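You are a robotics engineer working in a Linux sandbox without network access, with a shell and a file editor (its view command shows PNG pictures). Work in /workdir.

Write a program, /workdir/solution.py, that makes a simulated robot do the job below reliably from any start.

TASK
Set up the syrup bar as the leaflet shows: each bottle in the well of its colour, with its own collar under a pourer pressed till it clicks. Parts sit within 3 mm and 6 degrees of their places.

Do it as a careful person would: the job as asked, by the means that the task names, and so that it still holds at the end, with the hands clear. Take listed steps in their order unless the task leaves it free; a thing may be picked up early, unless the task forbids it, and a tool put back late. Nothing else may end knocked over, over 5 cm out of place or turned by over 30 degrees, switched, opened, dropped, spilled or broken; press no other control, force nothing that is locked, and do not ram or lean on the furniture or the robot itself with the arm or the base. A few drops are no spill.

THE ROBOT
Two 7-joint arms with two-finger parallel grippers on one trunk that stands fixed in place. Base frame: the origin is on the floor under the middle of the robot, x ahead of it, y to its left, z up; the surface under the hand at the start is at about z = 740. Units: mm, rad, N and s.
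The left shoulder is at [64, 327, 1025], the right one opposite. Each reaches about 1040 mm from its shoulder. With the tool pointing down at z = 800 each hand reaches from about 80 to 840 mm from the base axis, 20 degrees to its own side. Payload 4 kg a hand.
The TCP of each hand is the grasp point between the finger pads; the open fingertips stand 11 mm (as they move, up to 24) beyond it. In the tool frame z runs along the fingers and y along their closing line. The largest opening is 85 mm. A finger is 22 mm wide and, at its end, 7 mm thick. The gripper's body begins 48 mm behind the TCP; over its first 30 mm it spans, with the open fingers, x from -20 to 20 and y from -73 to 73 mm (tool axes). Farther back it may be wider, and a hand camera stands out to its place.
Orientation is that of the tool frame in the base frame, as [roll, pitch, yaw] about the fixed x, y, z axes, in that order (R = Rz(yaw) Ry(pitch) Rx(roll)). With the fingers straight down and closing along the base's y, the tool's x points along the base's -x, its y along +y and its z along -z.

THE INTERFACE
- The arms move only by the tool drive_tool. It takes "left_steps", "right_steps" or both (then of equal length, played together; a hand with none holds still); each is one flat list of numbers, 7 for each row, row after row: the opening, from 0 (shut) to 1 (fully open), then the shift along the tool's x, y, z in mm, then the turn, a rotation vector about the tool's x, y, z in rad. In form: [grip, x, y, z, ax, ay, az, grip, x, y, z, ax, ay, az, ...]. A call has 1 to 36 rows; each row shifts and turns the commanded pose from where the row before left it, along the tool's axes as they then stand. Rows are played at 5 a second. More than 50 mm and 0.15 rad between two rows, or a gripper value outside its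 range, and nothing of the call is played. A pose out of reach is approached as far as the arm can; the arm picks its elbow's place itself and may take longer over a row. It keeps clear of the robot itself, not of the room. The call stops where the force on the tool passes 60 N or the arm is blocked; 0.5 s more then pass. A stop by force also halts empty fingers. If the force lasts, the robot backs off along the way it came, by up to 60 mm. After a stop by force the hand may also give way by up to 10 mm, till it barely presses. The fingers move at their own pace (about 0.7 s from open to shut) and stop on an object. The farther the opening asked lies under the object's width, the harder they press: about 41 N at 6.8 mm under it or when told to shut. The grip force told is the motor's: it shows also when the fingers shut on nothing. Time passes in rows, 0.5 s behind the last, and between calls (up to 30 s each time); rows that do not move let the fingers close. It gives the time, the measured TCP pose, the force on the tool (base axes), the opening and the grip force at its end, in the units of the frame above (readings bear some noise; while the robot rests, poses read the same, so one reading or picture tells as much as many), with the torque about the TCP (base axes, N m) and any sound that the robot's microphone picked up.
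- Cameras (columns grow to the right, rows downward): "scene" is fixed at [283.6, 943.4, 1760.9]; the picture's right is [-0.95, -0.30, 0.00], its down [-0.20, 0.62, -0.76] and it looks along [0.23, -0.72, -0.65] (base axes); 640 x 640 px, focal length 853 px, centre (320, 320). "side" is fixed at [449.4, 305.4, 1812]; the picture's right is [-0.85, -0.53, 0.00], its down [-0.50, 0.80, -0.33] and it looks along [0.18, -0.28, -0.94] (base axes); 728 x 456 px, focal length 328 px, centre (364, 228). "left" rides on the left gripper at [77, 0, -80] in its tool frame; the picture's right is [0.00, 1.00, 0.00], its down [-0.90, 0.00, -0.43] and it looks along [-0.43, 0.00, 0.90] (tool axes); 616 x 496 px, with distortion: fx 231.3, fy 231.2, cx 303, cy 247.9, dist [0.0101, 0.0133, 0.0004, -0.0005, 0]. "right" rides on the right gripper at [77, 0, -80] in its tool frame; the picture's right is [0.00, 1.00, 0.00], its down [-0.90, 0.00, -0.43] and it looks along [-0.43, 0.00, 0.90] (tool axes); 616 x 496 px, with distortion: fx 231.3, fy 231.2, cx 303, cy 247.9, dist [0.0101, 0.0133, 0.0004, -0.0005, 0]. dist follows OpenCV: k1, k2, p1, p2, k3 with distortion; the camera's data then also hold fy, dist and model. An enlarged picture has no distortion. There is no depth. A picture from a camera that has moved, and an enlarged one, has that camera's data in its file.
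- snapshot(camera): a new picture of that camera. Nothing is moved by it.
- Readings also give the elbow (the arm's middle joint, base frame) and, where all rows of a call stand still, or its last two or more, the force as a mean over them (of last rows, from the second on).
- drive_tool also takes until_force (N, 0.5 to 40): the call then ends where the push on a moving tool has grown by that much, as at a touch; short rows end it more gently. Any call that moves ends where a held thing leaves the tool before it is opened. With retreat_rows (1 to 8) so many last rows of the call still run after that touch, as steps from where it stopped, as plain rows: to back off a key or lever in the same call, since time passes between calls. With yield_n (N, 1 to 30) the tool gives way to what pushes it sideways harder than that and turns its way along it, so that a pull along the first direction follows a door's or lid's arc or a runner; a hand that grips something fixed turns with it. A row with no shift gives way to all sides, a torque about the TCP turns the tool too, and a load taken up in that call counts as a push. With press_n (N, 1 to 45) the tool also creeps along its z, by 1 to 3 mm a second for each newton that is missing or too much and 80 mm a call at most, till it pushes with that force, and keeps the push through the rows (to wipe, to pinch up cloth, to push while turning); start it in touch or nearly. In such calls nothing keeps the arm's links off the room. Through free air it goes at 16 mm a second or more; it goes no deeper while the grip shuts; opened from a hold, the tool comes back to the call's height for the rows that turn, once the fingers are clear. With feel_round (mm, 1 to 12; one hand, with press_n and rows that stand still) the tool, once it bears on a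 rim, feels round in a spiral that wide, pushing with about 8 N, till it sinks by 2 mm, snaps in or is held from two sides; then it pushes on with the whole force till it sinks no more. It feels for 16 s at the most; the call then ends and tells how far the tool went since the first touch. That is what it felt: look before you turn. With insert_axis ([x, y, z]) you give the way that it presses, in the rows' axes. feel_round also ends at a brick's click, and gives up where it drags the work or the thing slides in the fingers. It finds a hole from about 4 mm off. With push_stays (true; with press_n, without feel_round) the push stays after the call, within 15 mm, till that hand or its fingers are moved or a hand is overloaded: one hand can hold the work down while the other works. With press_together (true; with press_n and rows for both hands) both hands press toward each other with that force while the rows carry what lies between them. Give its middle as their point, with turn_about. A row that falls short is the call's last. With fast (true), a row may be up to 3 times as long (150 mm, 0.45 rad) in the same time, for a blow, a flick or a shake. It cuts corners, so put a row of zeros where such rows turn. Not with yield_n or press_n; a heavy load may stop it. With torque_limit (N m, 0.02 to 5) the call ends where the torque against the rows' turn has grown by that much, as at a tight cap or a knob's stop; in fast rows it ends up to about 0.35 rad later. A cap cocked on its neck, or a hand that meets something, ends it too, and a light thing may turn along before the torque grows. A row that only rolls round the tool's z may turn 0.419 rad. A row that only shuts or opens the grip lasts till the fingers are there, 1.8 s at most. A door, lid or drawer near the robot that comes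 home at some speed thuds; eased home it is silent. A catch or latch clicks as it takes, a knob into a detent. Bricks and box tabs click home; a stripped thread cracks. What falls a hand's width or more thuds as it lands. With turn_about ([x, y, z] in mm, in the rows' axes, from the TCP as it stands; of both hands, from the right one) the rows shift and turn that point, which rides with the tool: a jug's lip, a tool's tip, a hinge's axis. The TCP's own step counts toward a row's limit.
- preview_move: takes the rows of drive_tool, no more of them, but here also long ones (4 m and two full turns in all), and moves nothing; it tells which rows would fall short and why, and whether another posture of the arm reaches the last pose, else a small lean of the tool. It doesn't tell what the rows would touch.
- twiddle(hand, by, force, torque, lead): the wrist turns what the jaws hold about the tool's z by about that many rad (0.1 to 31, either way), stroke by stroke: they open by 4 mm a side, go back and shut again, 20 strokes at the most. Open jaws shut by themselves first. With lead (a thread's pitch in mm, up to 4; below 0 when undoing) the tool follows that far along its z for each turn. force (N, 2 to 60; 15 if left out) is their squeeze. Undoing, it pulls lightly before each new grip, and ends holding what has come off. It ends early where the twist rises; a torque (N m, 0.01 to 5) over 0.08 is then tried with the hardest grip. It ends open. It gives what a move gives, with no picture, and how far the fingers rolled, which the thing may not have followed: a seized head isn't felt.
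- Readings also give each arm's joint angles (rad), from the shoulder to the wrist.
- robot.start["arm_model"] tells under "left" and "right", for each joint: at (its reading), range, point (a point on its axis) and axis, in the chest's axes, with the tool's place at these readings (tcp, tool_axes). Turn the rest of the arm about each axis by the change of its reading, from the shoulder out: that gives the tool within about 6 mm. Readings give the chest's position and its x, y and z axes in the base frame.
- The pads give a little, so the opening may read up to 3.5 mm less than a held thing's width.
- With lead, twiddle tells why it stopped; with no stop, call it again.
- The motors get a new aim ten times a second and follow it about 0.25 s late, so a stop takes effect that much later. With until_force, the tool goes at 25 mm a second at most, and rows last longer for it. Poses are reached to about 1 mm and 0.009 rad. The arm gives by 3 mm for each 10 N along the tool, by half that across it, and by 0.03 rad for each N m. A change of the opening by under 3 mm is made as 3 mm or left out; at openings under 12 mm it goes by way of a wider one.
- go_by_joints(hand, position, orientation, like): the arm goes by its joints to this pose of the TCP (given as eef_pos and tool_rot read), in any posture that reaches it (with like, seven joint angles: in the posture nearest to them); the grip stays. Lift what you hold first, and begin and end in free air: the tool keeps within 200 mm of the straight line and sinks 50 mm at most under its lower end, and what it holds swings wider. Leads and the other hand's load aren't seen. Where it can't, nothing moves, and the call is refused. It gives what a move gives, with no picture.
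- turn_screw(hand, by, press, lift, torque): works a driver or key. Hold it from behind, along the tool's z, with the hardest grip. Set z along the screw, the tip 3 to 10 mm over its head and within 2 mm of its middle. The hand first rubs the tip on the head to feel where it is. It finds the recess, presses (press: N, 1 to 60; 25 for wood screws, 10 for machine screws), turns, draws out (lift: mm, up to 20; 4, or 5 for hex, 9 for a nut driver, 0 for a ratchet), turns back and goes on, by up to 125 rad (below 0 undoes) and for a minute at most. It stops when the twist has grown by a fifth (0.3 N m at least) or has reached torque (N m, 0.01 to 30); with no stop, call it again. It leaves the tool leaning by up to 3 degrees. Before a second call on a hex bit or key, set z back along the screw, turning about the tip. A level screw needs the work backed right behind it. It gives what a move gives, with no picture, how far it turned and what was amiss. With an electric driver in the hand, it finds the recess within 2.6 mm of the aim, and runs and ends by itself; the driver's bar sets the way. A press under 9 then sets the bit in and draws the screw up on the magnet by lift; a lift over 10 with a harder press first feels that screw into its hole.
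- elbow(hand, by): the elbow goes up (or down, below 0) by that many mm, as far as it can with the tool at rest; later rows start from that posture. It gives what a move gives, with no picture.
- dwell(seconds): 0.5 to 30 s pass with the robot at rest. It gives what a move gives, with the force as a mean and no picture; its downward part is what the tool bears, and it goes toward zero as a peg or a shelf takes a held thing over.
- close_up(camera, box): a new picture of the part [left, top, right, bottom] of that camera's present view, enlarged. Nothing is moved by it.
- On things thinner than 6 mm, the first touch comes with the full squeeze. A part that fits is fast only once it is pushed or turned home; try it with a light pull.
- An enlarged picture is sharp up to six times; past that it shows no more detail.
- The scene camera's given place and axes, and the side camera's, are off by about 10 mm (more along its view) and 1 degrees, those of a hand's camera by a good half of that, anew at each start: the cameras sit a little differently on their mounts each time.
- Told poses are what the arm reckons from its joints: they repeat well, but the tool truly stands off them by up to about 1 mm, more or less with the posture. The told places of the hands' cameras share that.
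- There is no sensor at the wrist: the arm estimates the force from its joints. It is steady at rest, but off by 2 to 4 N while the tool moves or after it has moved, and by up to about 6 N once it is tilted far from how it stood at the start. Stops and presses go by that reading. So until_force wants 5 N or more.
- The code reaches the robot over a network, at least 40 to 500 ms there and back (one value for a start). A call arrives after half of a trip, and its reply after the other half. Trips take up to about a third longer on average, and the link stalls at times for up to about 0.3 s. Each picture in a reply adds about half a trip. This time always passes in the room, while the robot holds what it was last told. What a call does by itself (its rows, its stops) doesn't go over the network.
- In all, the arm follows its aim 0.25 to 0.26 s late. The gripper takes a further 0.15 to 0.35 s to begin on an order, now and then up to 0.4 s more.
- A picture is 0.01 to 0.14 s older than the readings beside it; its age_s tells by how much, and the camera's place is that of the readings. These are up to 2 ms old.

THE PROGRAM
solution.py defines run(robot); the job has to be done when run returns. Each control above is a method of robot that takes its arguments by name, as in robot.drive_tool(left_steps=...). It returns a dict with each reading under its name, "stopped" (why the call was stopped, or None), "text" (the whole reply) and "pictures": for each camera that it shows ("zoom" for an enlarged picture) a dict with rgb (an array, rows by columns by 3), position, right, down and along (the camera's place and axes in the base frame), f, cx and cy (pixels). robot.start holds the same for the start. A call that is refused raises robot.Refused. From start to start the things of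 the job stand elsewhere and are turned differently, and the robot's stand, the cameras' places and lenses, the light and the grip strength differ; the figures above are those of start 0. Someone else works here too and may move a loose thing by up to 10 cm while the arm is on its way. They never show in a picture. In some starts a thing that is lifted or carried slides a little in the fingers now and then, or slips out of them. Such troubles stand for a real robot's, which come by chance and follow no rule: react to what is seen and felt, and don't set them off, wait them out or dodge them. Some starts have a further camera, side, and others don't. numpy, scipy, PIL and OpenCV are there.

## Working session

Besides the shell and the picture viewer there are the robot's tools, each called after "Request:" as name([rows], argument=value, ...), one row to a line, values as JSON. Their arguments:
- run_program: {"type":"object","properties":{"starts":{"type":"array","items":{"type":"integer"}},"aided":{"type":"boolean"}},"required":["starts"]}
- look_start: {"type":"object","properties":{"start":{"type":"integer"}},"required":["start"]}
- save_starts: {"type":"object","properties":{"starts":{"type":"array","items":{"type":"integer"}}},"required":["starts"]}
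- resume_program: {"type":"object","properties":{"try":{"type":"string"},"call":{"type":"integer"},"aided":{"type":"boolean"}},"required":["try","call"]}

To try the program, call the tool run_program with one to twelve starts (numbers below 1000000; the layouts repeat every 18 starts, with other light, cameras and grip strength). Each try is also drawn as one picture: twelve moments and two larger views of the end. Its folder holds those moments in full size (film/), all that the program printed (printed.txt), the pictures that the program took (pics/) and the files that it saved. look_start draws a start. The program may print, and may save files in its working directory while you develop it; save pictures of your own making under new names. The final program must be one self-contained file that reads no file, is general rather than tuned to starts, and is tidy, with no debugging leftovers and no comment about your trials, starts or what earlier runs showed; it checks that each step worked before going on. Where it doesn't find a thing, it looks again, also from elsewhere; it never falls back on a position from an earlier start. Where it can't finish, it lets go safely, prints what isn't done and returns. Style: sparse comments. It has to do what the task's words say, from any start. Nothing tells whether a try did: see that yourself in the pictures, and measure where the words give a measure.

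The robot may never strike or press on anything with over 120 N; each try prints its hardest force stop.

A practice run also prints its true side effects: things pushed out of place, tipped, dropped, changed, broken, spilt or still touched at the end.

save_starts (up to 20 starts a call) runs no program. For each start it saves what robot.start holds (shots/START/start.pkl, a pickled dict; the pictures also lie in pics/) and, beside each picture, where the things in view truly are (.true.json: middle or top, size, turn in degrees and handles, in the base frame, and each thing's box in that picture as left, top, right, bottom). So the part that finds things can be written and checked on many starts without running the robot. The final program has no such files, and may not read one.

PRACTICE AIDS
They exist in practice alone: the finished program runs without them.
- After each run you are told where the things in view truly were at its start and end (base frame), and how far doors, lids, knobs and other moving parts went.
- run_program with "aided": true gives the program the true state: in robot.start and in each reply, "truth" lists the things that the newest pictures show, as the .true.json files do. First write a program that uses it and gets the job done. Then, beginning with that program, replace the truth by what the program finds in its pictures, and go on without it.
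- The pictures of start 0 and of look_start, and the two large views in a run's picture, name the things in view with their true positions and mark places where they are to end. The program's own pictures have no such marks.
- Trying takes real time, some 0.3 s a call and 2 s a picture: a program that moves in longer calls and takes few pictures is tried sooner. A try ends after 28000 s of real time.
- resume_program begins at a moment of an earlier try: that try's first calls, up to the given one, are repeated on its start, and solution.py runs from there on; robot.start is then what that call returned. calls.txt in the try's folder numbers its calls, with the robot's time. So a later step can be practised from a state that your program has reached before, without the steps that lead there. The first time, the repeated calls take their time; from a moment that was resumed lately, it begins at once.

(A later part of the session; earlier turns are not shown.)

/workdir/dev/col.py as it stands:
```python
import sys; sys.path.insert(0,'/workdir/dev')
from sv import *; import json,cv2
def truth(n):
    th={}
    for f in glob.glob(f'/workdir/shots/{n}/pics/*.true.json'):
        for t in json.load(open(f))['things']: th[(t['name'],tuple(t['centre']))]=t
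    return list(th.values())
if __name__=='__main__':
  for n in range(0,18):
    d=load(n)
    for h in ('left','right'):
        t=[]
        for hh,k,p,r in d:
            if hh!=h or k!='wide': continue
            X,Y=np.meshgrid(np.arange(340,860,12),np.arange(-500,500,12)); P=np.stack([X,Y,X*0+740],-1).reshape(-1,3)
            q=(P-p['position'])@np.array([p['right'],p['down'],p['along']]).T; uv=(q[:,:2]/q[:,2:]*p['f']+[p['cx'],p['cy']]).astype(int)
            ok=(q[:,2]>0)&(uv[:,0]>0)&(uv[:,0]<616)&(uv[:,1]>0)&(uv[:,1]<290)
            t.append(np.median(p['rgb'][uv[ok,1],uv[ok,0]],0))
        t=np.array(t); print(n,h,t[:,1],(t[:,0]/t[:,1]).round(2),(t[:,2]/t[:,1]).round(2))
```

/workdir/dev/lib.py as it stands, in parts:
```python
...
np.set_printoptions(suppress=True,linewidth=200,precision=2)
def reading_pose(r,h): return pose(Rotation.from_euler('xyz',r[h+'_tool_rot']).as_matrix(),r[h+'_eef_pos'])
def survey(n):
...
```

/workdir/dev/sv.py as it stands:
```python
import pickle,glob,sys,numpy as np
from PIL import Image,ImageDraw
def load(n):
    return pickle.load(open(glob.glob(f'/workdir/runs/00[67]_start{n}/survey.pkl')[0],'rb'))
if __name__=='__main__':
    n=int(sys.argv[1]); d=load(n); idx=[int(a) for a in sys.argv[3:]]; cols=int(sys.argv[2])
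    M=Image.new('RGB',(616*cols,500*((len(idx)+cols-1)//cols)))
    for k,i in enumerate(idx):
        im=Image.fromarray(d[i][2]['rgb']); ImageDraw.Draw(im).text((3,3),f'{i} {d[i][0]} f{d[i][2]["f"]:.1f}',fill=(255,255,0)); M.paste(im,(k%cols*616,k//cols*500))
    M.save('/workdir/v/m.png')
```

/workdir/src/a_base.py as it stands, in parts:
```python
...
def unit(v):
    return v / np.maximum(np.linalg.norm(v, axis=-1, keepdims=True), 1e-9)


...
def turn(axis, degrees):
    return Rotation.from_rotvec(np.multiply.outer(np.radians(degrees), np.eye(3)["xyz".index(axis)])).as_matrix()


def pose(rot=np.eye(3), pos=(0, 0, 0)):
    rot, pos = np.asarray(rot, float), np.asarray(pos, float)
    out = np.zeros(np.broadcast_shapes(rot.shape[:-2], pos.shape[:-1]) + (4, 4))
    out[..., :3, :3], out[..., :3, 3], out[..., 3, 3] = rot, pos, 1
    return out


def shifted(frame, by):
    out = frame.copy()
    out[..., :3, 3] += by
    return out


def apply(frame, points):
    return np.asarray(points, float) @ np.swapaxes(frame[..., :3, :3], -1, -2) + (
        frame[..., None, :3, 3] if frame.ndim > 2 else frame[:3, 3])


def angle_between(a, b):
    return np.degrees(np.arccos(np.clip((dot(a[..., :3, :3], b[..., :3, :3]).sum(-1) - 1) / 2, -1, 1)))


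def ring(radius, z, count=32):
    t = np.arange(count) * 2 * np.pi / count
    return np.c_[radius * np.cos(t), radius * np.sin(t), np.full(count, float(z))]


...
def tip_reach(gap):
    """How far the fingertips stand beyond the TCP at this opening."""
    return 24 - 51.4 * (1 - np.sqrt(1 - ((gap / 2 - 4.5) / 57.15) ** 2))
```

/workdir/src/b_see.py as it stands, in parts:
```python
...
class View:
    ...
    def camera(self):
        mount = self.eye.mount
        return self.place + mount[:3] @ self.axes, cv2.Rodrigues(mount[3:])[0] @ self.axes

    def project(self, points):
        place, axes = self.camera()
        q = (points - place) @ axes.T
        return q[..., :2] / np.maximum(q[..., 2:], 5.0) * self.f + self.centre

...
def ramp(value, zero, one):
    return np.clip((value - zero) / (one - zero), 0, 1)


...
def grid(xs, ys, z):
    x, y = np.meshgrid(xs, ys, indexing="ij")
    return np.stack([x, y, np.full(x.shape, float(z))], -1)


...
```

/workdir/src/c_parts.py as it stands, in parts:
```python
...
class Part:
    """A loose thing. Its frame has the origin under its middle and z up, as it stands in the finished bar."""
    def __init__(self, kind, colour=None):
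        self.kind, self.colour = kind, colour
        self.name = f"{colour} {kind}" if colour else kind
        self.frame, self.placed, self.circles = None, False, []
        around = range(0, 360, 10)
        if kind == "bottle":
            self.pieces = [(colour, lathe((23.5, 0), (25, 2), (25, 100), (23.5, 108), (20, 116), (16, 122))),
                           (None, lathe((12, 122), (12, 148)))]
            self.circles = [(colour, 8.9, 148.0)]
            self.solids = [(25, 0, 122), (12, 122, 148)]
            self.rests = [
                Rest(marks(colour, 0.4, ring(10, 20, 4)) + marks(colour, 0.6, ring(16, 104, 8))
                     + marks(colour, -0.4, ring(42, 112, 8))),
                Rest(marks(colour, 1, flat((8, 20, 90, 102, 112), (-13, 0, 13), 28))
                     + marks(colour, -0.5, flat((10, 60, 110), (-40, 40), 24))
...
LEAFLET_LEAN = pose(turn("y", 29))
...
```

View /workdir/v/m.png

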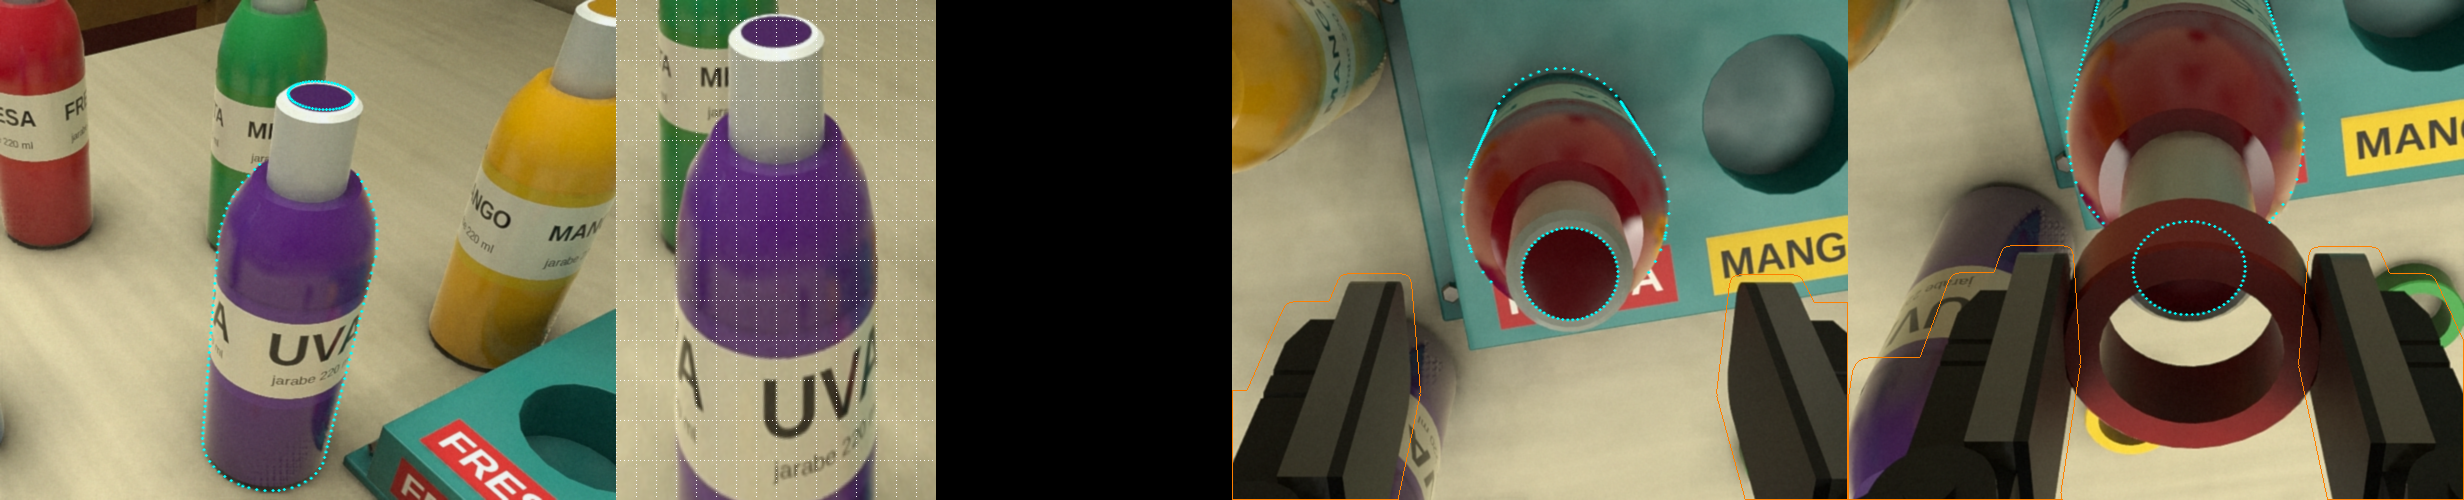

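```bash
cd /workdir; sed -i 's/lathe((23.5, 0), (25, 2), (25, 100), (23.5, 108), (20, 116), (16, 122))/lathe((23, 0), (24.8, 2), (24.8, 96), (24, 105), (22, 112), (19, 118), (16, 122))/' src/c_parts.py
cat > src/d_plan.py <<'E'
UPPER_ARM, FOREARM, WRIST = 420.0, 314.0, 310.0
FULL_REACH = 727.0
WIDE = 85.0


def attitude(azimuth, tilt, roll=0.0):
    """Tool axes with the camera toward the azimuth and the fingers tilted from straight down toward the camera."""
    return turn("z", azimuth) @ turn("x", roll) @ turn("y", np.negative(tilt)) @ np.diag([1.0, -1, -1])


def attitude_angles(frame):
    x, y, z = frame[:3, :3].T
    azimuth = np.arctan2(y[0], -y[1])
    ahead = np.array([np.cos(azimuth), np.sin(azimuth), 0])
    return np.degrees([azimuth, np.arctan2(z @ ahead, x @ ahead), np.arcsin(-y[2])])


def posture(shoulder, tools):
    """With the elbow up: shoulder-to-wrist distance, wrist and elbow points, and the three wrist angles."""
    z = tools[..., :3, 2]
    wrist = tools[..., :3, 3] - WRIST * z
    span = np.linalg.norm(wrist - shoulder, axis=-1, keepdims=True)
    out = (wrist - shoulder) / span
    up = unit(UP - out * out[..., 2:])
    foot = (UPPER_ARM ** 2 - FOREARM ** 2 + span ** 2) / (2 * span)
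    elbow = shoulder + foot * out + np.sqrt(np.maximum(UPPER_ARM ** 2 - foot ** 2, 0)) * up
    fore = unit(wrist - elbow)
    hinge = unit(np.cross(fore, z))
    swing = lambda a, b, axis: np.degrees(np.arctan2(dot(np.cross(a, b), axis), dot(a, b)))
    return (span[..., 0], wrist, elbow, swing(np.cross(up, out), hinge, fore), swing(fore, z, hinge),
            swing(hinge, -tools[..., :3, 1], z))


def strain(shoulder, tools):
    """How awkward these tool poses are for the arm; infinite where they are out of its range."""
    span, _, _, twist, bend, roll = posture(shoulder, tools)
    cost = (ramp(span, 690, FULL_REACH) + ramp(span, 400, 300) + 1.5 * ramp(bend, 35, 10) + ramp(bend, 98, 113)
            + ramp(abs(twist), 90, 140) + ramp(abs(roll), 120, 160) + abs(roll) / 400)
    out = (span > FULL_REACH) | (span < 300) | (bend < 10) | (bend > 113) | (abs(twist) > 140) | (abs(roll) > 160)
    return np.where(out, np.inf, cost)


def hand_spheres(gap):
    """Centres and radii, in the tool frame, of spheres that fill out the hand."""
    half, tip = gap / 2, tip_reach(gap)
    finger = ([(x, half + 3.6, tip - back, 3.6) for x in (-7.4, 0, 7.4) for back in (3.6, 11, 20, 30)]
              + [(x, half + 9.5, tip - back, 4) for x in (-4, 4) for back in (10, 18, 26)]
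              + [(0, half + 12, tip - 35, 10), (0, half + 20, tip - 48, 12), (0, 56, -74, 14), (0, 38, -88, 15),
                 (0, (half + 78) / 2, (tip - 122) / 2, 12), (0, 18, -69, 21), (56, 24, -151, 26)]
              + [(x, y, z, 7) for x in (-13, 13) for y, z in ((half + 9, tip - 43), ((half + 22) / 2, tip / 2 - 52))])
    body = ([(0, 0, -98, 38), (78, 0, -102, 24), (52, 0, -114, 14), (56, 0, -151, 26), (-44, 0, -94, 18),
             (-44, 0, -112, 18)] + [(0, 0, z, 48) for z in range(-140, -330, -35)])
    return np.vstack([finger, np.multiply(finger, [1, -1, 1, 1]), body])


class Solid:
    """A box, or a cylinder about z if a radius is given."""

    def __init__(self, frame, xs=(0, 0), ys=(0, 0), zs=(0, 0), radius=None):
        spans = np.array([xs, ys, zs] if radius is None else [(-radius, radius)] * 2 + [zs], float)
        self.frame, self.radius = frame @ pose(pos=spans.mean(1)), radius
        self.half = abs(spans[:, 1] - spans[:, 0]) / 2
        self.corners = apply(frame, box(*spans))

    def distance(self, points):
        local = (points - self.frame[:3, 3]) @ self.frame[:3, :3]
        over = abs(local) - self.half
        if self.radius is not None:
            over = np.stack([np.hypot(local[:, 0], local[:, 1]) - self.radius, over[:, 2]], -1)
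        return np.linalg.norm(np.maximum(over, 0), axis=-1) + np.minimum(over.max(-1), 0)


def solids_of(part, frame=None):
    frame = part.frame if frame is None else frame
    if part.kind == "sign":
        return [Solid(frame, *zip(points.min(0), points.max(0))) for _, points in part.pieces]
    return [Solid(frame, zs=(low, high), radius=radius) for radius, low, high in part.solids]


def clearance(centres, radii, solids, most=30.0):
    """For each set of spheres, how near it comes to any solid."""
    flat_centres = centres.reshape(-1, 3)
    flat_radii = np.broadcast_to(radii, centres.shape[:-1]).ravel()
    near = np.full(len(flat_radii), most)
    low, high = (flat_centres.T - flat_radii - most).copy(), (flat_centres.T + flat_radii + most).copy()
    for solid in solids:
        a, b = solid.corners.min(0), solid.corners.max(0)
        close = np.flatnonzero((low[2] < b[2]) & (low[0] < b[0]) & (high[0] > a[0]) & (low[1] < b[1]) & (high[1] > a[1]))
        near[close] = np.minimum(near[close], solid.distance(flat_centres[close]) - flat_radii[close])
    return near.reshape(centres.shape[:-1]).min(-1)


def arm_spheres(shoulder, tools, gap):
    hand = hand_spheres(gap)
    _, wrist, elbow, *_ = posture(shoulder, tools)
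    fore = wrist[:, None] + (elbow - wrist)[:, None] * np.array([0.2, 0.45, 0.7])[:, None]
    return np.concatenate([apply(tools, hand[:, :3]), fore], 1), np.r_[hand[:, 3], 55, 60, 65]


class Grasp:
    """The tool's pose in a part's frame: the part's point `at` lies `deep` behind the fingertips."""

    def __init__(self, width, tilt, at, deep, aside=0.0, cost=0.0, final=True, along=0.0):
        rot = attitude(0, tilt)
        self.width, self.cost, self.final = width, cost, final
        self.point = np.array([along, 0, at], float)
        self.frame = pose(rot, self.point - rot @ [-aside * np.sign(tilt), 0, tip_reach(width) - deep])


def from_top(width, at, floor, tilts, aside=0.0, **more):
    """Grasps along a standing part whose lowest finger corner stays at the floor height."""
    grasps = []
    for tilt in tilts:
        sin, cos = abs(np.sin(np.radians(tilt))), np.cos(np.radians(tilt))
        shift = aside * min(1, abs(tilt) / 25)
        cost = abs(tilt - 5) / 60 + abs(more.get("along", 0)) / 60
        grasps.append(Grasp(width, tilt, at, (at - floor - (11 - shift) * sin) / cos, shift, cost, **more))
    return grasps


def from_side(width, at, depth, tilts, cost=0.0, final=True, floor=-np.inf):
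    """Grasps across a lying part that reach this deep past its axis, and along it not below the floor."""
    grasps = []
    for tilt in tilts:
        sin, cos = np.sin(np.radians(tilt)), np.cos(np.radians(tilt))
        deep = (depth - 11 * abs(cos)) / sin
        for side in (1, -1):
            grasps.append(Grasp(width, tilt * side, max(at, floor + deep * cos + 11 * sin), deep,
                                cost=cost + abs(tilt - 50) / 120, final=final and tilt <= 90))
    return grasps


def grasps_for(part, frame):
    standing = frame[2, 2] > 0.7
    leans = (-30, -20, -10, 0, 10, 20, 28, 35, 42, 50)
    sides = (35, 45, 55, 65, 78, 90, 105, 120, 135)
    if part.kind == "bottle":
        return from_top(24, 138, 124, leans) if standing else from_side(50, 60, 20, sides, final=False)
    if part.kind == "collar":
        return from_top(36, 6, 1.3, leans, aside=5) if standing else from_side(36, 7, 15, sides, floor=1)
    if part.kind == "cup":
        return from_top(50, 79, 66, leans) if standing else from_side(50, 55, 20, sides)
    if part.kind == "post":
        return from_top(14, 182, 165, leans + (-42,)) if standing else from_side(14, 170, 5.5, sides[1:6]) + [
            Grasp(14, tilt * side, 176, 1.5, -8, cost=0.5) for tilt in (50, 65) for side in (1, -1)]
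    if part.kind == "sign":
        return [grasp for along in (0, 40, -40, 80, -80)
                for grasp in from_top(8, 41, 25, leans + (-42, 57), along=along)]
    if standing:
        return from_top(31.5, 10, 1.5, leans, aside=3)
    return (from_side(31.5, 9, 14, sides, floor=0.5) + from_side(31.5, 9, 9, sides[3:], 0.6, floor=0.5)
            + from_side(7.5, 35, 12, sides, 0.8, False) + from_side(7.5, 35, 7, sides[4:7], 1.0, False))


def twins(part, frame):
    """The frames that the part may be said to have, by its symmetry."""
    frames = frame @ pose(turn("z", np.array([0, 180]) if part.kind == "sign" else np.arange(0, 360, 12)))
    if part.kind == "collar" and frame[2, 2] < 0.7:
        frames = np.concatenate([frames, frames @ pose(turn("x", 180), (0, 0, 12))])
    return frames


def rate(shoulder, tools, gaps, solids, table, rise):
    """Cost and finger opening for coming straight down from rise above each of these tool poses."""
    cost = strain(shoulder, tools) + strain(shoulder, shifted(tools, UP * rise)).clip(0, None) * 0.3
    cost[tools[:, 2, 2] > -0.15] = np.inf
    best, opening = np.full(len(tools), np.inf), np.zeros(len(tools))
    ok = np.flatnonzero(np.isfinite(cost))
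    for k, gap in enumerate(gaps):
        if len(ok):
            centres, radii = arm_spheres(shoulder, tools[ok], gap)
            over_table = (centres[..., 2] - radii - table)
            room = np.minimum(clearance(centres, radii, solids), np.where(radii > 5, over_table - 4, 99).min(-1))
            room = np.minimum(room, clearance(centres + UP * 14, radii, solids))
            extra = np.where((room < 1.5) | (over_table.min(-1) < 0.8), np.inf, 2 * ramp(room, 14, 1.5) ** 2 + 0.5 * k)
            opening[ok] = np.where(extra < best[ok], gap, opening[ok])
            best[ok] = np.minimum(best[ok], extra)
            ok = ok[extra > 0.5 * (k + 1)]
    return cost + best, opening


def eased(length, speed):
    """Shares of a way of this length at which rows end: short steps at both ends, speed at most between."""
    marks = [0.0]
    while marks[-1] < length or len(marks) < 2:
        marks.append(marks[-1] + min(speed, 14 + 0.7 * marks[-1], 12 + 0.45 * (length - marks[-1])))
    return np.array(marks[1:]) / marks[-1]


def line(start, end, speed=45.0):
    swing = Rotation.from_matrix(start[:3, :3].T @ end[:3, :3]).as_rotvec()
    way = end[:3, 3] - start[:3, 3]
    share = eased(max(np.linalg.norm(way), 350 * np.linalg.norm(swing)), speed)[:, None]
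    return pose(start[:3, :3] @ Rotation.from_rotvec(share * swing).as_matrix(), start[:3, 3] + share * way)


def route(shoulder, start, end, gap, solids, table, load=None, keep_tilt=False):
    """Tool poses from start to end over everything on the table, or None. load: carried points, tool frame."""
    first, last = attitude_angles(start), attitude_angles(end)
    last[0] = first[0] + (last[0] - first[0] + 180) % 360 - 180
    other = last - [360 * np.sign(last[0] - first[0] + 1e-9), 0, 0]
    body = hand_spheres(gap)
    if load is not None:
        body = np.vstack([body, np.c_[load, np.zeros(len(load))]])
    hang = [(frame[2, 3] - apply(frame, body[:, :3])[:, 2] + body[:, 3]).max() for frame in (start, end)]
    apart = np.linalg.norm((end - start)[:2, 3])
    near_by = apart + 3 * angle_between(start, end) < 60
    best = (-np.inf, None)
    for height in (0,) * int(near_by) + (175, 215, 255, 300, 350):
        for goal, dip in [(g, d) for g in (last, other) for d in ((0,) if keep_tilt else (0, 0.5, 1))]:
            a, b = (shifted(f, UP * max(0, table + height + h - f[2, 3])) for f, h in zip((start, end), hang))
            sweep = np.linalg.norm(goal - first) + dip * (abs(first[1]) + abs(goal[1]))
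            share = eased(max(np.linalg.norm((b - a)[:3, 3]), 6.2 * sweep), 45 if load is None else 38)[:, None]
            angles = first + share * (goal - first)
            angles[:, 1:] *= 1 - dip * np.sin(np.pi * share)
            legs = [pose(attitude(*angles.T), a[:3, 3] + share * (b - a)[:3, 3])]
            legs = [line(start, a, 40)] * int(a[2, 3] > start[2, 3]) + legs + [line(b, end, 40)] * int(b[2, 3] > end[2, 3])
            tools = np.concatenate([start[None]] + legs)
            limit = max(712, *posture(shoulder, np.array([start, end]))[0])
            out = posture(shoulder, tools)[1] - shoulder
            spare = np.linalg.norm(out[:, :2], axis=1) - np.sqrt(np.maximum(limit ** 2 - out[:, 2] ** 2, 0))
            tools[:, :2, 3] -= unit(out[:, :2]) * np.maximum(spare, 0)[:, None]
            span, _, _, twist, bend, roll = posture(shoulder, tools)
            if (span[1:].min() < 280 or bend[1:].min() < min(10, bend[0]) or bend[1:].max() > max(114, bend[0])
                    or abs(np.diff(roll)).max() > 60 or abs(np.diff(twist)).max() > 60 or abs(roll[1:]).max() > 168):
                continue
            dense = np.concatenate([tools[1:], (tools[1:] + tools[:-1]) / 2])
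            centres, radii = arm_spheres(shoulder, dense, gap)
            if load is not None:
                centres, radii = np.concatenate([centres, apply(dense, load)], 1), np.r_[radii, np.zeros(len(load))]
            off = np.min([np.linalg.norm((dense - f)[:, :2, 3], axis=1) + 2 * angle_between(dense, f)
                          for f in (start, end)], 0)
            room = np.minimum(clearance(centres, radii, solids), (centres[..., 2] - radii).min(-1) - table + 2)
            slack = (room - np.minimum(22, 0.4 * off)).min()
            if slack >= 0:
                return tools[1:]
            if room.min() > 0 and slack > max(best[0], -10):
                best = (slack, tools[1:])
    return best[1]
E
cat > src/e_job.py <<'E'
class Failure(Exception):
    pass


class Link:
    """The robot's controls, with the newest readings and the count of clicks heard."""

    def __init__(self, robot):
        self.robot, self.reading, self.clicks = robot, robot.start, 0

    def call(self, control, **arguments):
        reply = getattr(self.robot, control)(**arguments)
        if "left_eef_pos" in reply:
            self.reading = reply
        self.clicks += sum(row.startswith("heard") and ("snap" in row or "click" in row)
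                           for row in reply["text"].splitlines())
        return reply


class Arm:
    def __init__(self, link, name):
        self.link, self.name, self.side = link, name, 1 if name == "left" else -1
        start = link.reading
        self.shoulder = np.array([60.0, 330.0 * self.side, 0]) + start["chest position"]
        self.eye, self.opening, self.aim = Eye(), 1.0, self.tool
        self.rest = pose(attitude(15 * self.side, 12), (400, 490 * self.side, 1130))

    def read(self, what):
        return self.link.reading[f"{self.name}_{what}"]

    @property
    def tool(self):
        return pose(Rotation.from_euler("xyz", self.read("tool_rot")).as_matrix(), self.read("eef_pos"))

    @property
    def gap(self):
        return self.read("finger_gap")

    def rows(self, tools, split=True):
        rows, at = [], self.aim
        for tool in tools:
            step = np.linalg.inv(at) @ tool
            count = int(max(np.linalg.norm(step[:3, 3]) / 49, np.radians(angle_between(at, tool)) / 0.147)) + 1
            swing = Rotation.from_matrix(step[:3, :3]).as_rotvec() / (count if split else 1)
            for k in range(count if split else 1):
                shift = Rotation.from_rotvec(-k * swing).apply(step[:3, 3]) / (count if split else 1)
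                rows.append([self.opening, *shift, *swing])
            at = tool
        return np.array(rows)

    def drive(self, tools, **options):
        """Plays these tool poses. Returns why the arm stopped early, or None."""
        rows = self.rows(tools)
        for first in range(0, len(rows), 36):
            reply = self.link.call("drive_tool", **{f"{self.name}_steps": rows[first:first + 36].ravel().tolist()},
                                   **options)
            if reply["stopped"]:
                break
        tool, aim = self.tool, tools[-1]
        astray = np.linalg.norm((tool - aim)[:3, 3]) > 2.5 or angle_between(tool, aim) > 0.7
        trust = 1.0 if reply["stopped"] or astray else 0.25
        swing = Rotation.from_matrix(aim[:3, :3].T @ tool[:3, :3]).as_rotvec()
        self.aim = pose(aim[:3, :3] @ cv2.Rodrigues(trust * swing)[0], (aim + trust * (tool - aim))[:3, 3])
        log(" ", self.name, len(rows), options, "at", tool[:3, 3], attitude_angles(tool).round(1), "err", (tool - aim)[:3, 3], "F", self.read("contact_force"), "gap", self.gap, "q", np.degrees(self.read("joint angles")).round(), notes(reply))  #dev
        return reply["stopped"]

    def move(self, tool, speed=45.0):
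        return self.drive([*line(self.aim, tool, speed), tool])

    def creep(self, tool, force, step=5.0):
        """Moves slowly and stops at a touch. Returns whether it touched."""
        count = int(np.linalg.norm((tool - self.aim)[:3, 3]) / step) + 1
        way = [pose(tool[:3, :3], at) for at in np.linspace(self.aim[:3, 3], tool[:3, 3], count + 1)[1:]]
        return self.drive(way, until_force=force) is not None

    def press(self, force, rows, **options):
        self.drive([self.aim] * rows, press_n=force, insert_axis=(-self.aim[2, :3]).tolist(), **options)
        self.aim = self.tool

    def rise(self, tool):
        """Goes up to the pose, also where a push has left the commanded pose below the measured one."""
        for _ in range(3):
            if self.move(tool, 30) or self.tool[2, 3] > tool[2, 3] - 2.5:
                break

    def open_to(self, gap):
        self.opening = float(np.clip(gap / WIDE, 0, 1))
        return self.drive([self.aim] * 2)

    def reaches(self, tools):
        tools = tools[np.unique(np.linspace(0, len(tools) - 1, 36).round().astype(int))]
        try:
            reply = self.link.call("preview_move", **{f"{self.name}_steps": self.rows(tools, False).ravel().tolist()})
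        except self.link.robot.Refused:
            return False
        if "every row is in reach" not in reply["text"]: log("  preview:", reply["text"][:260])  #dev
        return "every row is in reach" in reply["text"]

    def unwind(self):
        """Goes to the resting pose in the plain elbow-up posture."""
        self.move(shifted(self.aim, UP * max(0, 1110 - self.aim[2, 3])))
        self.link.call("go_by_joints", hand=self.name, position=self.rest[:3, 3].tolist(), like=[0, 0.2, 0, 1.7, 0, 0.9, 0],
                       orientation=Rotation.from_matrix(self.rest[:3, :3]).as_euler("xyz").tolist())
        self.aim = self.tool

    def look(self, points=None):
        """A picture of the whole view, or an enlarged one around these points."""
        width, height = CAMERA_SIZE
        frame = [0, 0, width, height]
        if points is not None:
            tool = self.tool
            raw = View({"rgb": np.zeros((height, width, 3)), **CAMERA_LENS}, self.eye, tool, self.gap)
            uv = raw.project(points).clip(0, CAMERA_SIZE)
            half = np.clip((np.ptp(uv, axis=0) / CAMERA_SIZE).max() * 0.6, 1 / 10, 1 / 2) * CAMERA_SIZE
            middle = ((uv.min(0) + uv.max(0)) / 2).clip(half, CAMERA_SIZE - half)
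            frame = np.r_[middle - half, middle + half].astype(int).tolist()
        picture = self.link.call("close_up", camera=self.name, box=frame)["pictures"]["zoom"]
        view = View(picture, self.eye, self.tool, self.gap)
        keep(view)  #dev
        return view


CAMERA_SIZE = np.array([616, 496])
CAMERA_LENS = {"f": 231.3, "cx": 303.0, "cy": 247.9}
# For each kind: height of its origin in the finished bar, and how far it goes down from the first touch.
SEATS = {"bottle": (WELL_FLOOR, 29), "collar": (WELL_FLOOR + 122, 26), "pourer": (WELL_FLOOR + 137, 11),
         "cup": (WELL_FLOOR, 29), "post": (WELL_FLOOR, 29), "sign": (WELL_FLOOR + 192, 16)}
LIFT, HOVER = 42.0, 60.0


class Plan:
    def __init__(self, cost, arm, grasp, pick, pick_gap, place, place_gap):
        self.cost, self.arm, self.grasp = cost, arm, grasp
        self.pick, self.pick_gap, self.place, self.place_gap = pick, pick_gap, place, place_gap


class Bench:
    """What is known of the table, and the planning over it."""

    def __init__(self, arms):
        self.arms, self.active = arms, None
        self.rack = self.leaflet = self.block = None
        self.parts = ([Part(kind, colour) for kind in ("bottle", "collar") for colour in FLAVOURS]
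                      + [Part(kind) for kind in ["pourer"] * 5 + ["cup", "post", "post", "sign"]])

    @property
    def table(self):
        return TABLE if self.rack is None else self.rack[2, 3]

    def fixtures(self):
        solids = []
        if self.rack is not None:
            solids += [Solid(self.rack, (RACK_FRONT, RACK_BACK), (-RACK_END, RACK_END), (0, RACK_TOP)),
                       Solid(self.rack, (RACK_FRONT, RACK_BACK), (-RACK_END - 16, RACK_END + 16), (0, 6))]
        if self.leaflet is not None:
            solids += [Solid(self.leaflet @ LEAFLET_LEAN, (-6, 10), (-216, 216), (0, 330)),
                       Solid(self.leaflet, (40, 200), (-216, 216), (0, 70))]
        if self.block is not None:
            solids.append(Solid(self.block, (-61, 61), (-26, 26), (0, 30)))
        return solids

    def solids(self, arm, without=None):
        idle = next(other for other in self.arms if other is not arm)
        solids = self.fixtures() + [Solid(pose(pos=idle.rest[:3, 3]), zs=(-30, 450), radius=115)]
        return solids + [solid for part in self.parts if part is not without and part.frame is not None
                         for solid in solids_of(part)]

    def plans(self, part, source, goal, final=True, rise=None):
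        """Ways to take the part at source and set it at goal, the best first."""
        grasps = [grasp for grasp in grasps_for(part, source) if grasp.final or not final]
        rise = SEATS[part.kind][1] + 10 if final else 15
        plans = []
        for arm in self.arms:
            solids = self.solids(arm, part)
            for width in {grasp.width for grasp in grasps}:
                group = [grasp for grasp in grasps if grasp.width == width]
                ends = []
                for frame, gaps, up in ((source, (width + 18, width + 9), LIFT), (goal, (width + 12, width + 7), rise)):
                    tools = twins(part, frame)[None] @ np.array([grasp.frame for grasp in group])[:, None]
                    cost, gap = rate(arm.shoulder, tools.reshape(-1, 4, 4), gaps, solids, self.table, up)
                    ends.append((tools, cost.reshape(len(group), -1), gap.reshape(len(group), -1)))
                (picks, pick_cost, pick_gap), (places, place_cost, place_gap) = ends
                for k, grasp in enumerate(group):
                    for i in np.argsort(pick_cost[k])[:3]:
                        for j in np.argsort(place_cost[k])[:3]:
                            cost = (pick_cost[k, i] + place_cost[k, j] + grasp.cost + 0.3 * (arm is not self.active)
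                                    + angle_between(picks[k, i], places[k, j]) / 400)
                            if np.isfinite(cost):
                                plans.append(Plan(cost, arm, grasp, picks[k, i], pick_gap[k, i],
                                                  places[k, j], place_gap[k, j]))
        return sorted(plans, key=lambda plan: plan.cost)

    def stopovers(self, part):
        """Free places in easy reach where the part can be set down and taken anew."""
        spots = grid(np.arange(400, 561, 20.0), np.arange(-420, 421, 20.0), self.table + 12).reshape(-1, 3)
        solids = self.solids(self.arms[0], part)
        room = np.minimum(clearance(spots[:, None], 0.0, solids, 200.0 if part.kind == "sign" else 90.0), 999)
        cost = -room + np.linalg.norm(spots[:, :2] - (450, self.rack[1, 3]), axis=1) / 10
        for _ in range(3):
            spot = spots[cost.argmin()]
            if room[cost.argmin()] > (165 if part.kind == "sign" else 42):
                rest = part.rests[0]
                for yaw in range(0, 180 if part.kind == "sign" else 360, 30) if len(rest.yaws) > 1 else (0,):
                    yield pose(turn("z", yaw), (spot[0], spot[1], self.table)) @ rest.frame
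            cost[np.linalg.norm(spots - spot, axis=1) < 120] = np.inf

    def options(self, part, goal):
        """Pairs of a plan and where it puts the part: at the goal or, if that is too awkward, at a stopover."""
        options = [(plan.cost, plan, goal) for plan in self.plans(part, part.frame, goal)[:40]]
        if (not options or options[0][0] > 4.2) and part.kind != "post":
            for spot in self.stopovers(part):
                first = self.plans(part, part.frame, spot, final=False)
                second = self.plans(part, spot, goal) if first else []
                if second and (not options or second[0].cost < options[0][0] - 0.5 or options[0][2] is not goal):
                    options += [(1 + 0.6 * plan.cost + second[0].cost, plan, spot) for plan in first[:8]]
                    options.sort(key=lambda option: option[0])
                    if first[0].cost + second[0].cost < 6:
                        break
        return options

    def load(self, part, held):
        """Points on the carried part, in the tool frame."""
        if part.kind == "sign":
            return apply(held, box(np.linspace(-156, 156, 14), (-12, 12), (0, 50)))
        return apply(held, np.vstack([ring(radius, z, 8) for radius, low, high in part.solids
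                                      for z in np.linspace(low, high, int((high - low) / 30) + 2)]))

    def hover(self, arm, tool):
        """The pose over this one from which the open hand looks."""
        tools = np.array([shifted(tool, UP * up) for up in HOVER + np.arange(0, 150, 25)])
        out = posture(arm.shoulder, tools)[1] - arm.shoulder
        spare = np.linalg.norm(out[:, :2], axis=1) - np.sqrt(np.maximum(FULL_REACH ** 2 - out[:, 2] ** 2, 0))
        tools[:, :2, 3] -= unit(out[:, :2]) * np.maximum(spare, 0)[:, None]
        room = clearance(*arm_spheres(arm.shoulder, tools, WIDE), self.solids(arm))
        return tools[np.minimum(room, 8).argmax()]
E
cat >> dev/lib.py <<'E'
def log(*a): pass
def keep(v): pass
class FakeRobot:
    def __init__(s,n): s.start=pickle.load(open(f'/workdir/shots/{n}/start.pkl','rb'))
E
cat > dev/t3.py <<'E'
from lib import *
import random
def setup(n):
    link=Link(FakeRobot(n)); arms=[Arm(link,'left'),Arm(link,'right')]; b=Bench(arms); R,L,f=pickle.load(open(f'/workdir/dev/found{n}.pkl','rb')); b.rack,b.leaflet=R,L
    tr=truth(n); f=[x for x in f if x[0] not in('cup','post')]+[(t['name'].split()[-1],None,pose(pos=[*t['centre'][:2],740])) for t in tr if t['name'].split()[-1] in('cup','post')]
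    for p in b.parts:
        x=next((x for x in f if x[0]==p.kind and x[1]==p.colour),None)
        if x is None: print('missing',p.name); continue
        p.frame=x[2]; f=[y for y in f if y is not x]
    a,c=[p.frame[:3,3] for p in b.parts if p.kind=='post']; b.block=pose(turn('z',np.degrees(np.arctan2(*(a-c)[1::-1]))),(a+c)/2)
    return b
if __name__=='__main__':
  for n in map(int,sys.argv[1:]):
    b=setup(n); t0=time.time(); out=f'{n}: '
    for kind in('bottle','collar','pourer','cup','post','sign'):
        for i,p in enumerate([p for p in b.parts if p.kind==kind and p.frame is not None]):
            xy={'cup':WELLS[5],'post':HOLES[i%2],'sign':(56,0)}.get(kind,WELLS[i]); goal=b.rack@pose(turn('z',90*(kind=='sign')),(*xy,SEATS[kind][0]))
            for hop in range(3):
                op=b.options(p,goal); ok=False
                for k,(c,pl,g) in enumerate(op[:25]):
                    arm=pl.arm; held=np.linalg.inv(pl.grasp.frame); H=b.hover(arm,pl.pick)
                    r1=route(arm.shoulder,arm.aim if arm is b.active else arm.rest,H,WIDE,b.solids(arm),740)
                    r2=route(arm.shoulder,shifted(pl.pick,UP*LIFT),shifted(pl.place,UP*(SEATS[kind][1]+10 if g is goal else 15)),pl.grasp.width,b.solids(arm,p),740,b.load(p,held),kind in('bottle','cup'))
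                    if r1 is not None and r2 is not None: ok=True; break
                if not ok: out+=f'{kind[:3]} FAIL({len(op)}) at {p.frame[:2,3].round()}; '; p.frame=goal; break
                A,B=attitude_angles(pl.pick),attitude_angles(pl.place)
                out+=f"{kind[:3]}{'' if g is goal else '>>'}{arm.name[0]} {pl.cost:.1f}{'#%d'%k if k else ''} t{A[1]:.0f}"+(f'/{B[1]:.0f}' if kind=='pourer' else '')+'; '
                p.frame=g; b.active=arm; arm.aim=b.hover(arm,pl.place)
                if g is goal: break
    print(out,round(time.time()-t0))
E
cd dev; sed -i 's/def reading_pose/def notes(r): return ""\ndef reading_pose/' lib.py; (python3 t2.py 0 1 2 3 4 5 6 7 8 > /tmp/a.txt &  python3 t2.py 9 10 11 12 13 14 15 16 17 > /tmp/b.txt; wait); cat /tmp/a.txt /tmp/b.txt | grep -o '^[0-9]* rack.*\|[a-z]* [0-9.]*/[0-9.-]* q[0-9.]* e[0-9.]*!!!' | sed 's/np.float64//g' | tr '\n' ' ' | sed 's/ \([0-9]* rack\)/\n\1/g'; echo; python3 t3.py 0 3 12
```

```text
0 rack [680. -52.] 0.85 leaf [896. -34.] -3 [(1.17), (0.57)] cup 0.34/0.30 q0.18 e582.9!!! pos 0.53/0.32 q0.26 e9.4!!! pos 0.41/0.32 q0.10 e8.5!!!
1 rack [680.  48.] 0.88 leaf [876.  54.] -3 [(1.3), (0.65)] gbot 0.59/0.32 q0.19 e5.9!!!
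2 rack [680. -52.] 0.88 leaf [888. -14.] 0 [(1.3), (0.75)] pos 0.43/0.40 q0.24 e18.6!!!
3 rack [ 680. -148.] 0.87 leaf [ 812. -210.] 9 [(0.97), (0.67)] pbot 0.44/0.19 q0.25 e2.5!!!
4 rack [680. -48.] 0.88 leaf [876. -54.] -3 [(1.26), (0.6)]
5 rack [680.  48.] 0.87 leaf [864. 162.] 0 [(1.23), (0.57)] ybot 0.43/0.27 q0.09 e18.5!!!
6 rack [680. -48.] 0.89 leaf [892. -14.] 0 [(1.39), (0.69)] rbot 0.61/0.34 q0.16 e11.6!!! ybot 0.60/0.48 q0.16 e9.2!!! pbot 0.53/0.19 q0.24 e3.4!!!
7 rack [680. -48.] 0.89 leaf [868.   6.] 0 [(1.2), (0.64)] pbot 0.48/0.17 q0.31 e4.7!!! pos 0.40/0.37 q0.04 e16.1!!!
8 rack [ 680. -100.] 0.84 leaf [ 884. -114.] 0 [(1.3), (0.64)] ybot 0.63/0.28 q0.16 e9.9!!!
9 rack [ 680. -100.] 0.87 leaf [ 892. -162.] 0 [(1.21), (0.59)]
10 rack [ 680. -100.] 0.87 leaf [ 900. -202.] 0 [(1.18), (0.4)]
11 rack [680.   0.] 0.88 leaf [848. -58.] 0 [(1.26), (0.58)] pbot 0.43/0.18 q0.27 e2.1!!!
12 rack [680. -48.] 0.88 leaf [888. -34.] -3 [(1.28), (0.64)] gbot 0.62/0.31 q0.25 e9.4!!! pbot 0.58/0.32 q0.56 e2.4!!!
13 rack [680. -52.] 0.89 leaf [ 888. -110.] 3 [(1.28), (0.73)]
14 rack [680. -48.] 0.88 leaf [856. -42.] 6 [(1.37), (0.76)]
15 rack [680. -52.] 0.88 leaf [880.  38.] -3 [(1.29), (0.69)] pos 0.42/0.36 q0.17 e19.3!!!
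16 rack [680. -48.] 0.89 leaf [ 884. -138.] 3 [(1.25), (0.73)] cup 0.44/0.36 q0.16 e506.5!!! pos 0.50/0.39 q0.29 e21.5!!!
17 rack [680.   0.] 0.89 leaf [880. -90.] 0 [(1.28), (0.7)] pbot 0.51/0.30 q0.36 e2.2!!! 
0: botl 0.5 t0; botl 0.1 t10; botl 0.2 t10; botl 0.5 t20; botr 0.7 t20; coll 1.9 t0; coll 1.8 t10; coll 1.7 t10; coll 1.9 t20; coll 2.0 t28; pour 1.6 t25/-65; pour 3.3 t25/-65; pour 3.5 t-25/65; poul 1.5 t-45/45; pou>>l 1.8 t15/15; poul 1.3 t-25/65; cupr 0.8 t-10; posr 0.6 t28; posr 0.2 t10; sigl 2.8 t57;  1
3: botl 0.4 t10; botl 0.2 t10; botl 0.5 t20; botr 0.5 t0; botl 1.0 t35; coll 1.6 t20; coll 1.5 t20; colr 1.7 t10; colr 1.7 t0; colr 1.6 t0; pour 1.0 t-45/45; pou>>r 2.2 t-12/-12; pour 1.2 t-35/55; pour 1.3 t-45/45; pou>>r 1.9 t-25/-25; pour 1.2 t-35/55; pou>>l 4.0 t-12/-12; pour 1.5 t-35/55; cupr 0.8 t28; posr 0.4 t20; posr 0.1 t10; sig>>r 0.3 t-10; sigr 2.1#1 t-30;  2
12: botl 0.4 t0; botl 0.1 t10; botl 0.2 t10; botl 0.4 t28; botl 0.6 t28; coll 1.5 t0; coll 2.1 t28; colr 1.7 t10; coll 2.3 t20; colr 2.0 t0; poul 1.5 t-35/55; poul 1.2 t-35/55; poul 1.9 t-25/65; pou>>l 1.5 t15/15; poul 1.3#3 t-25/65; pou>>r 4.5 t15/15; pour 1.2 t-35/55; cupr 0.4 t10; posr 0.6 t28; posr 0.1 t10; sigr 2.4 t57;  1
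```

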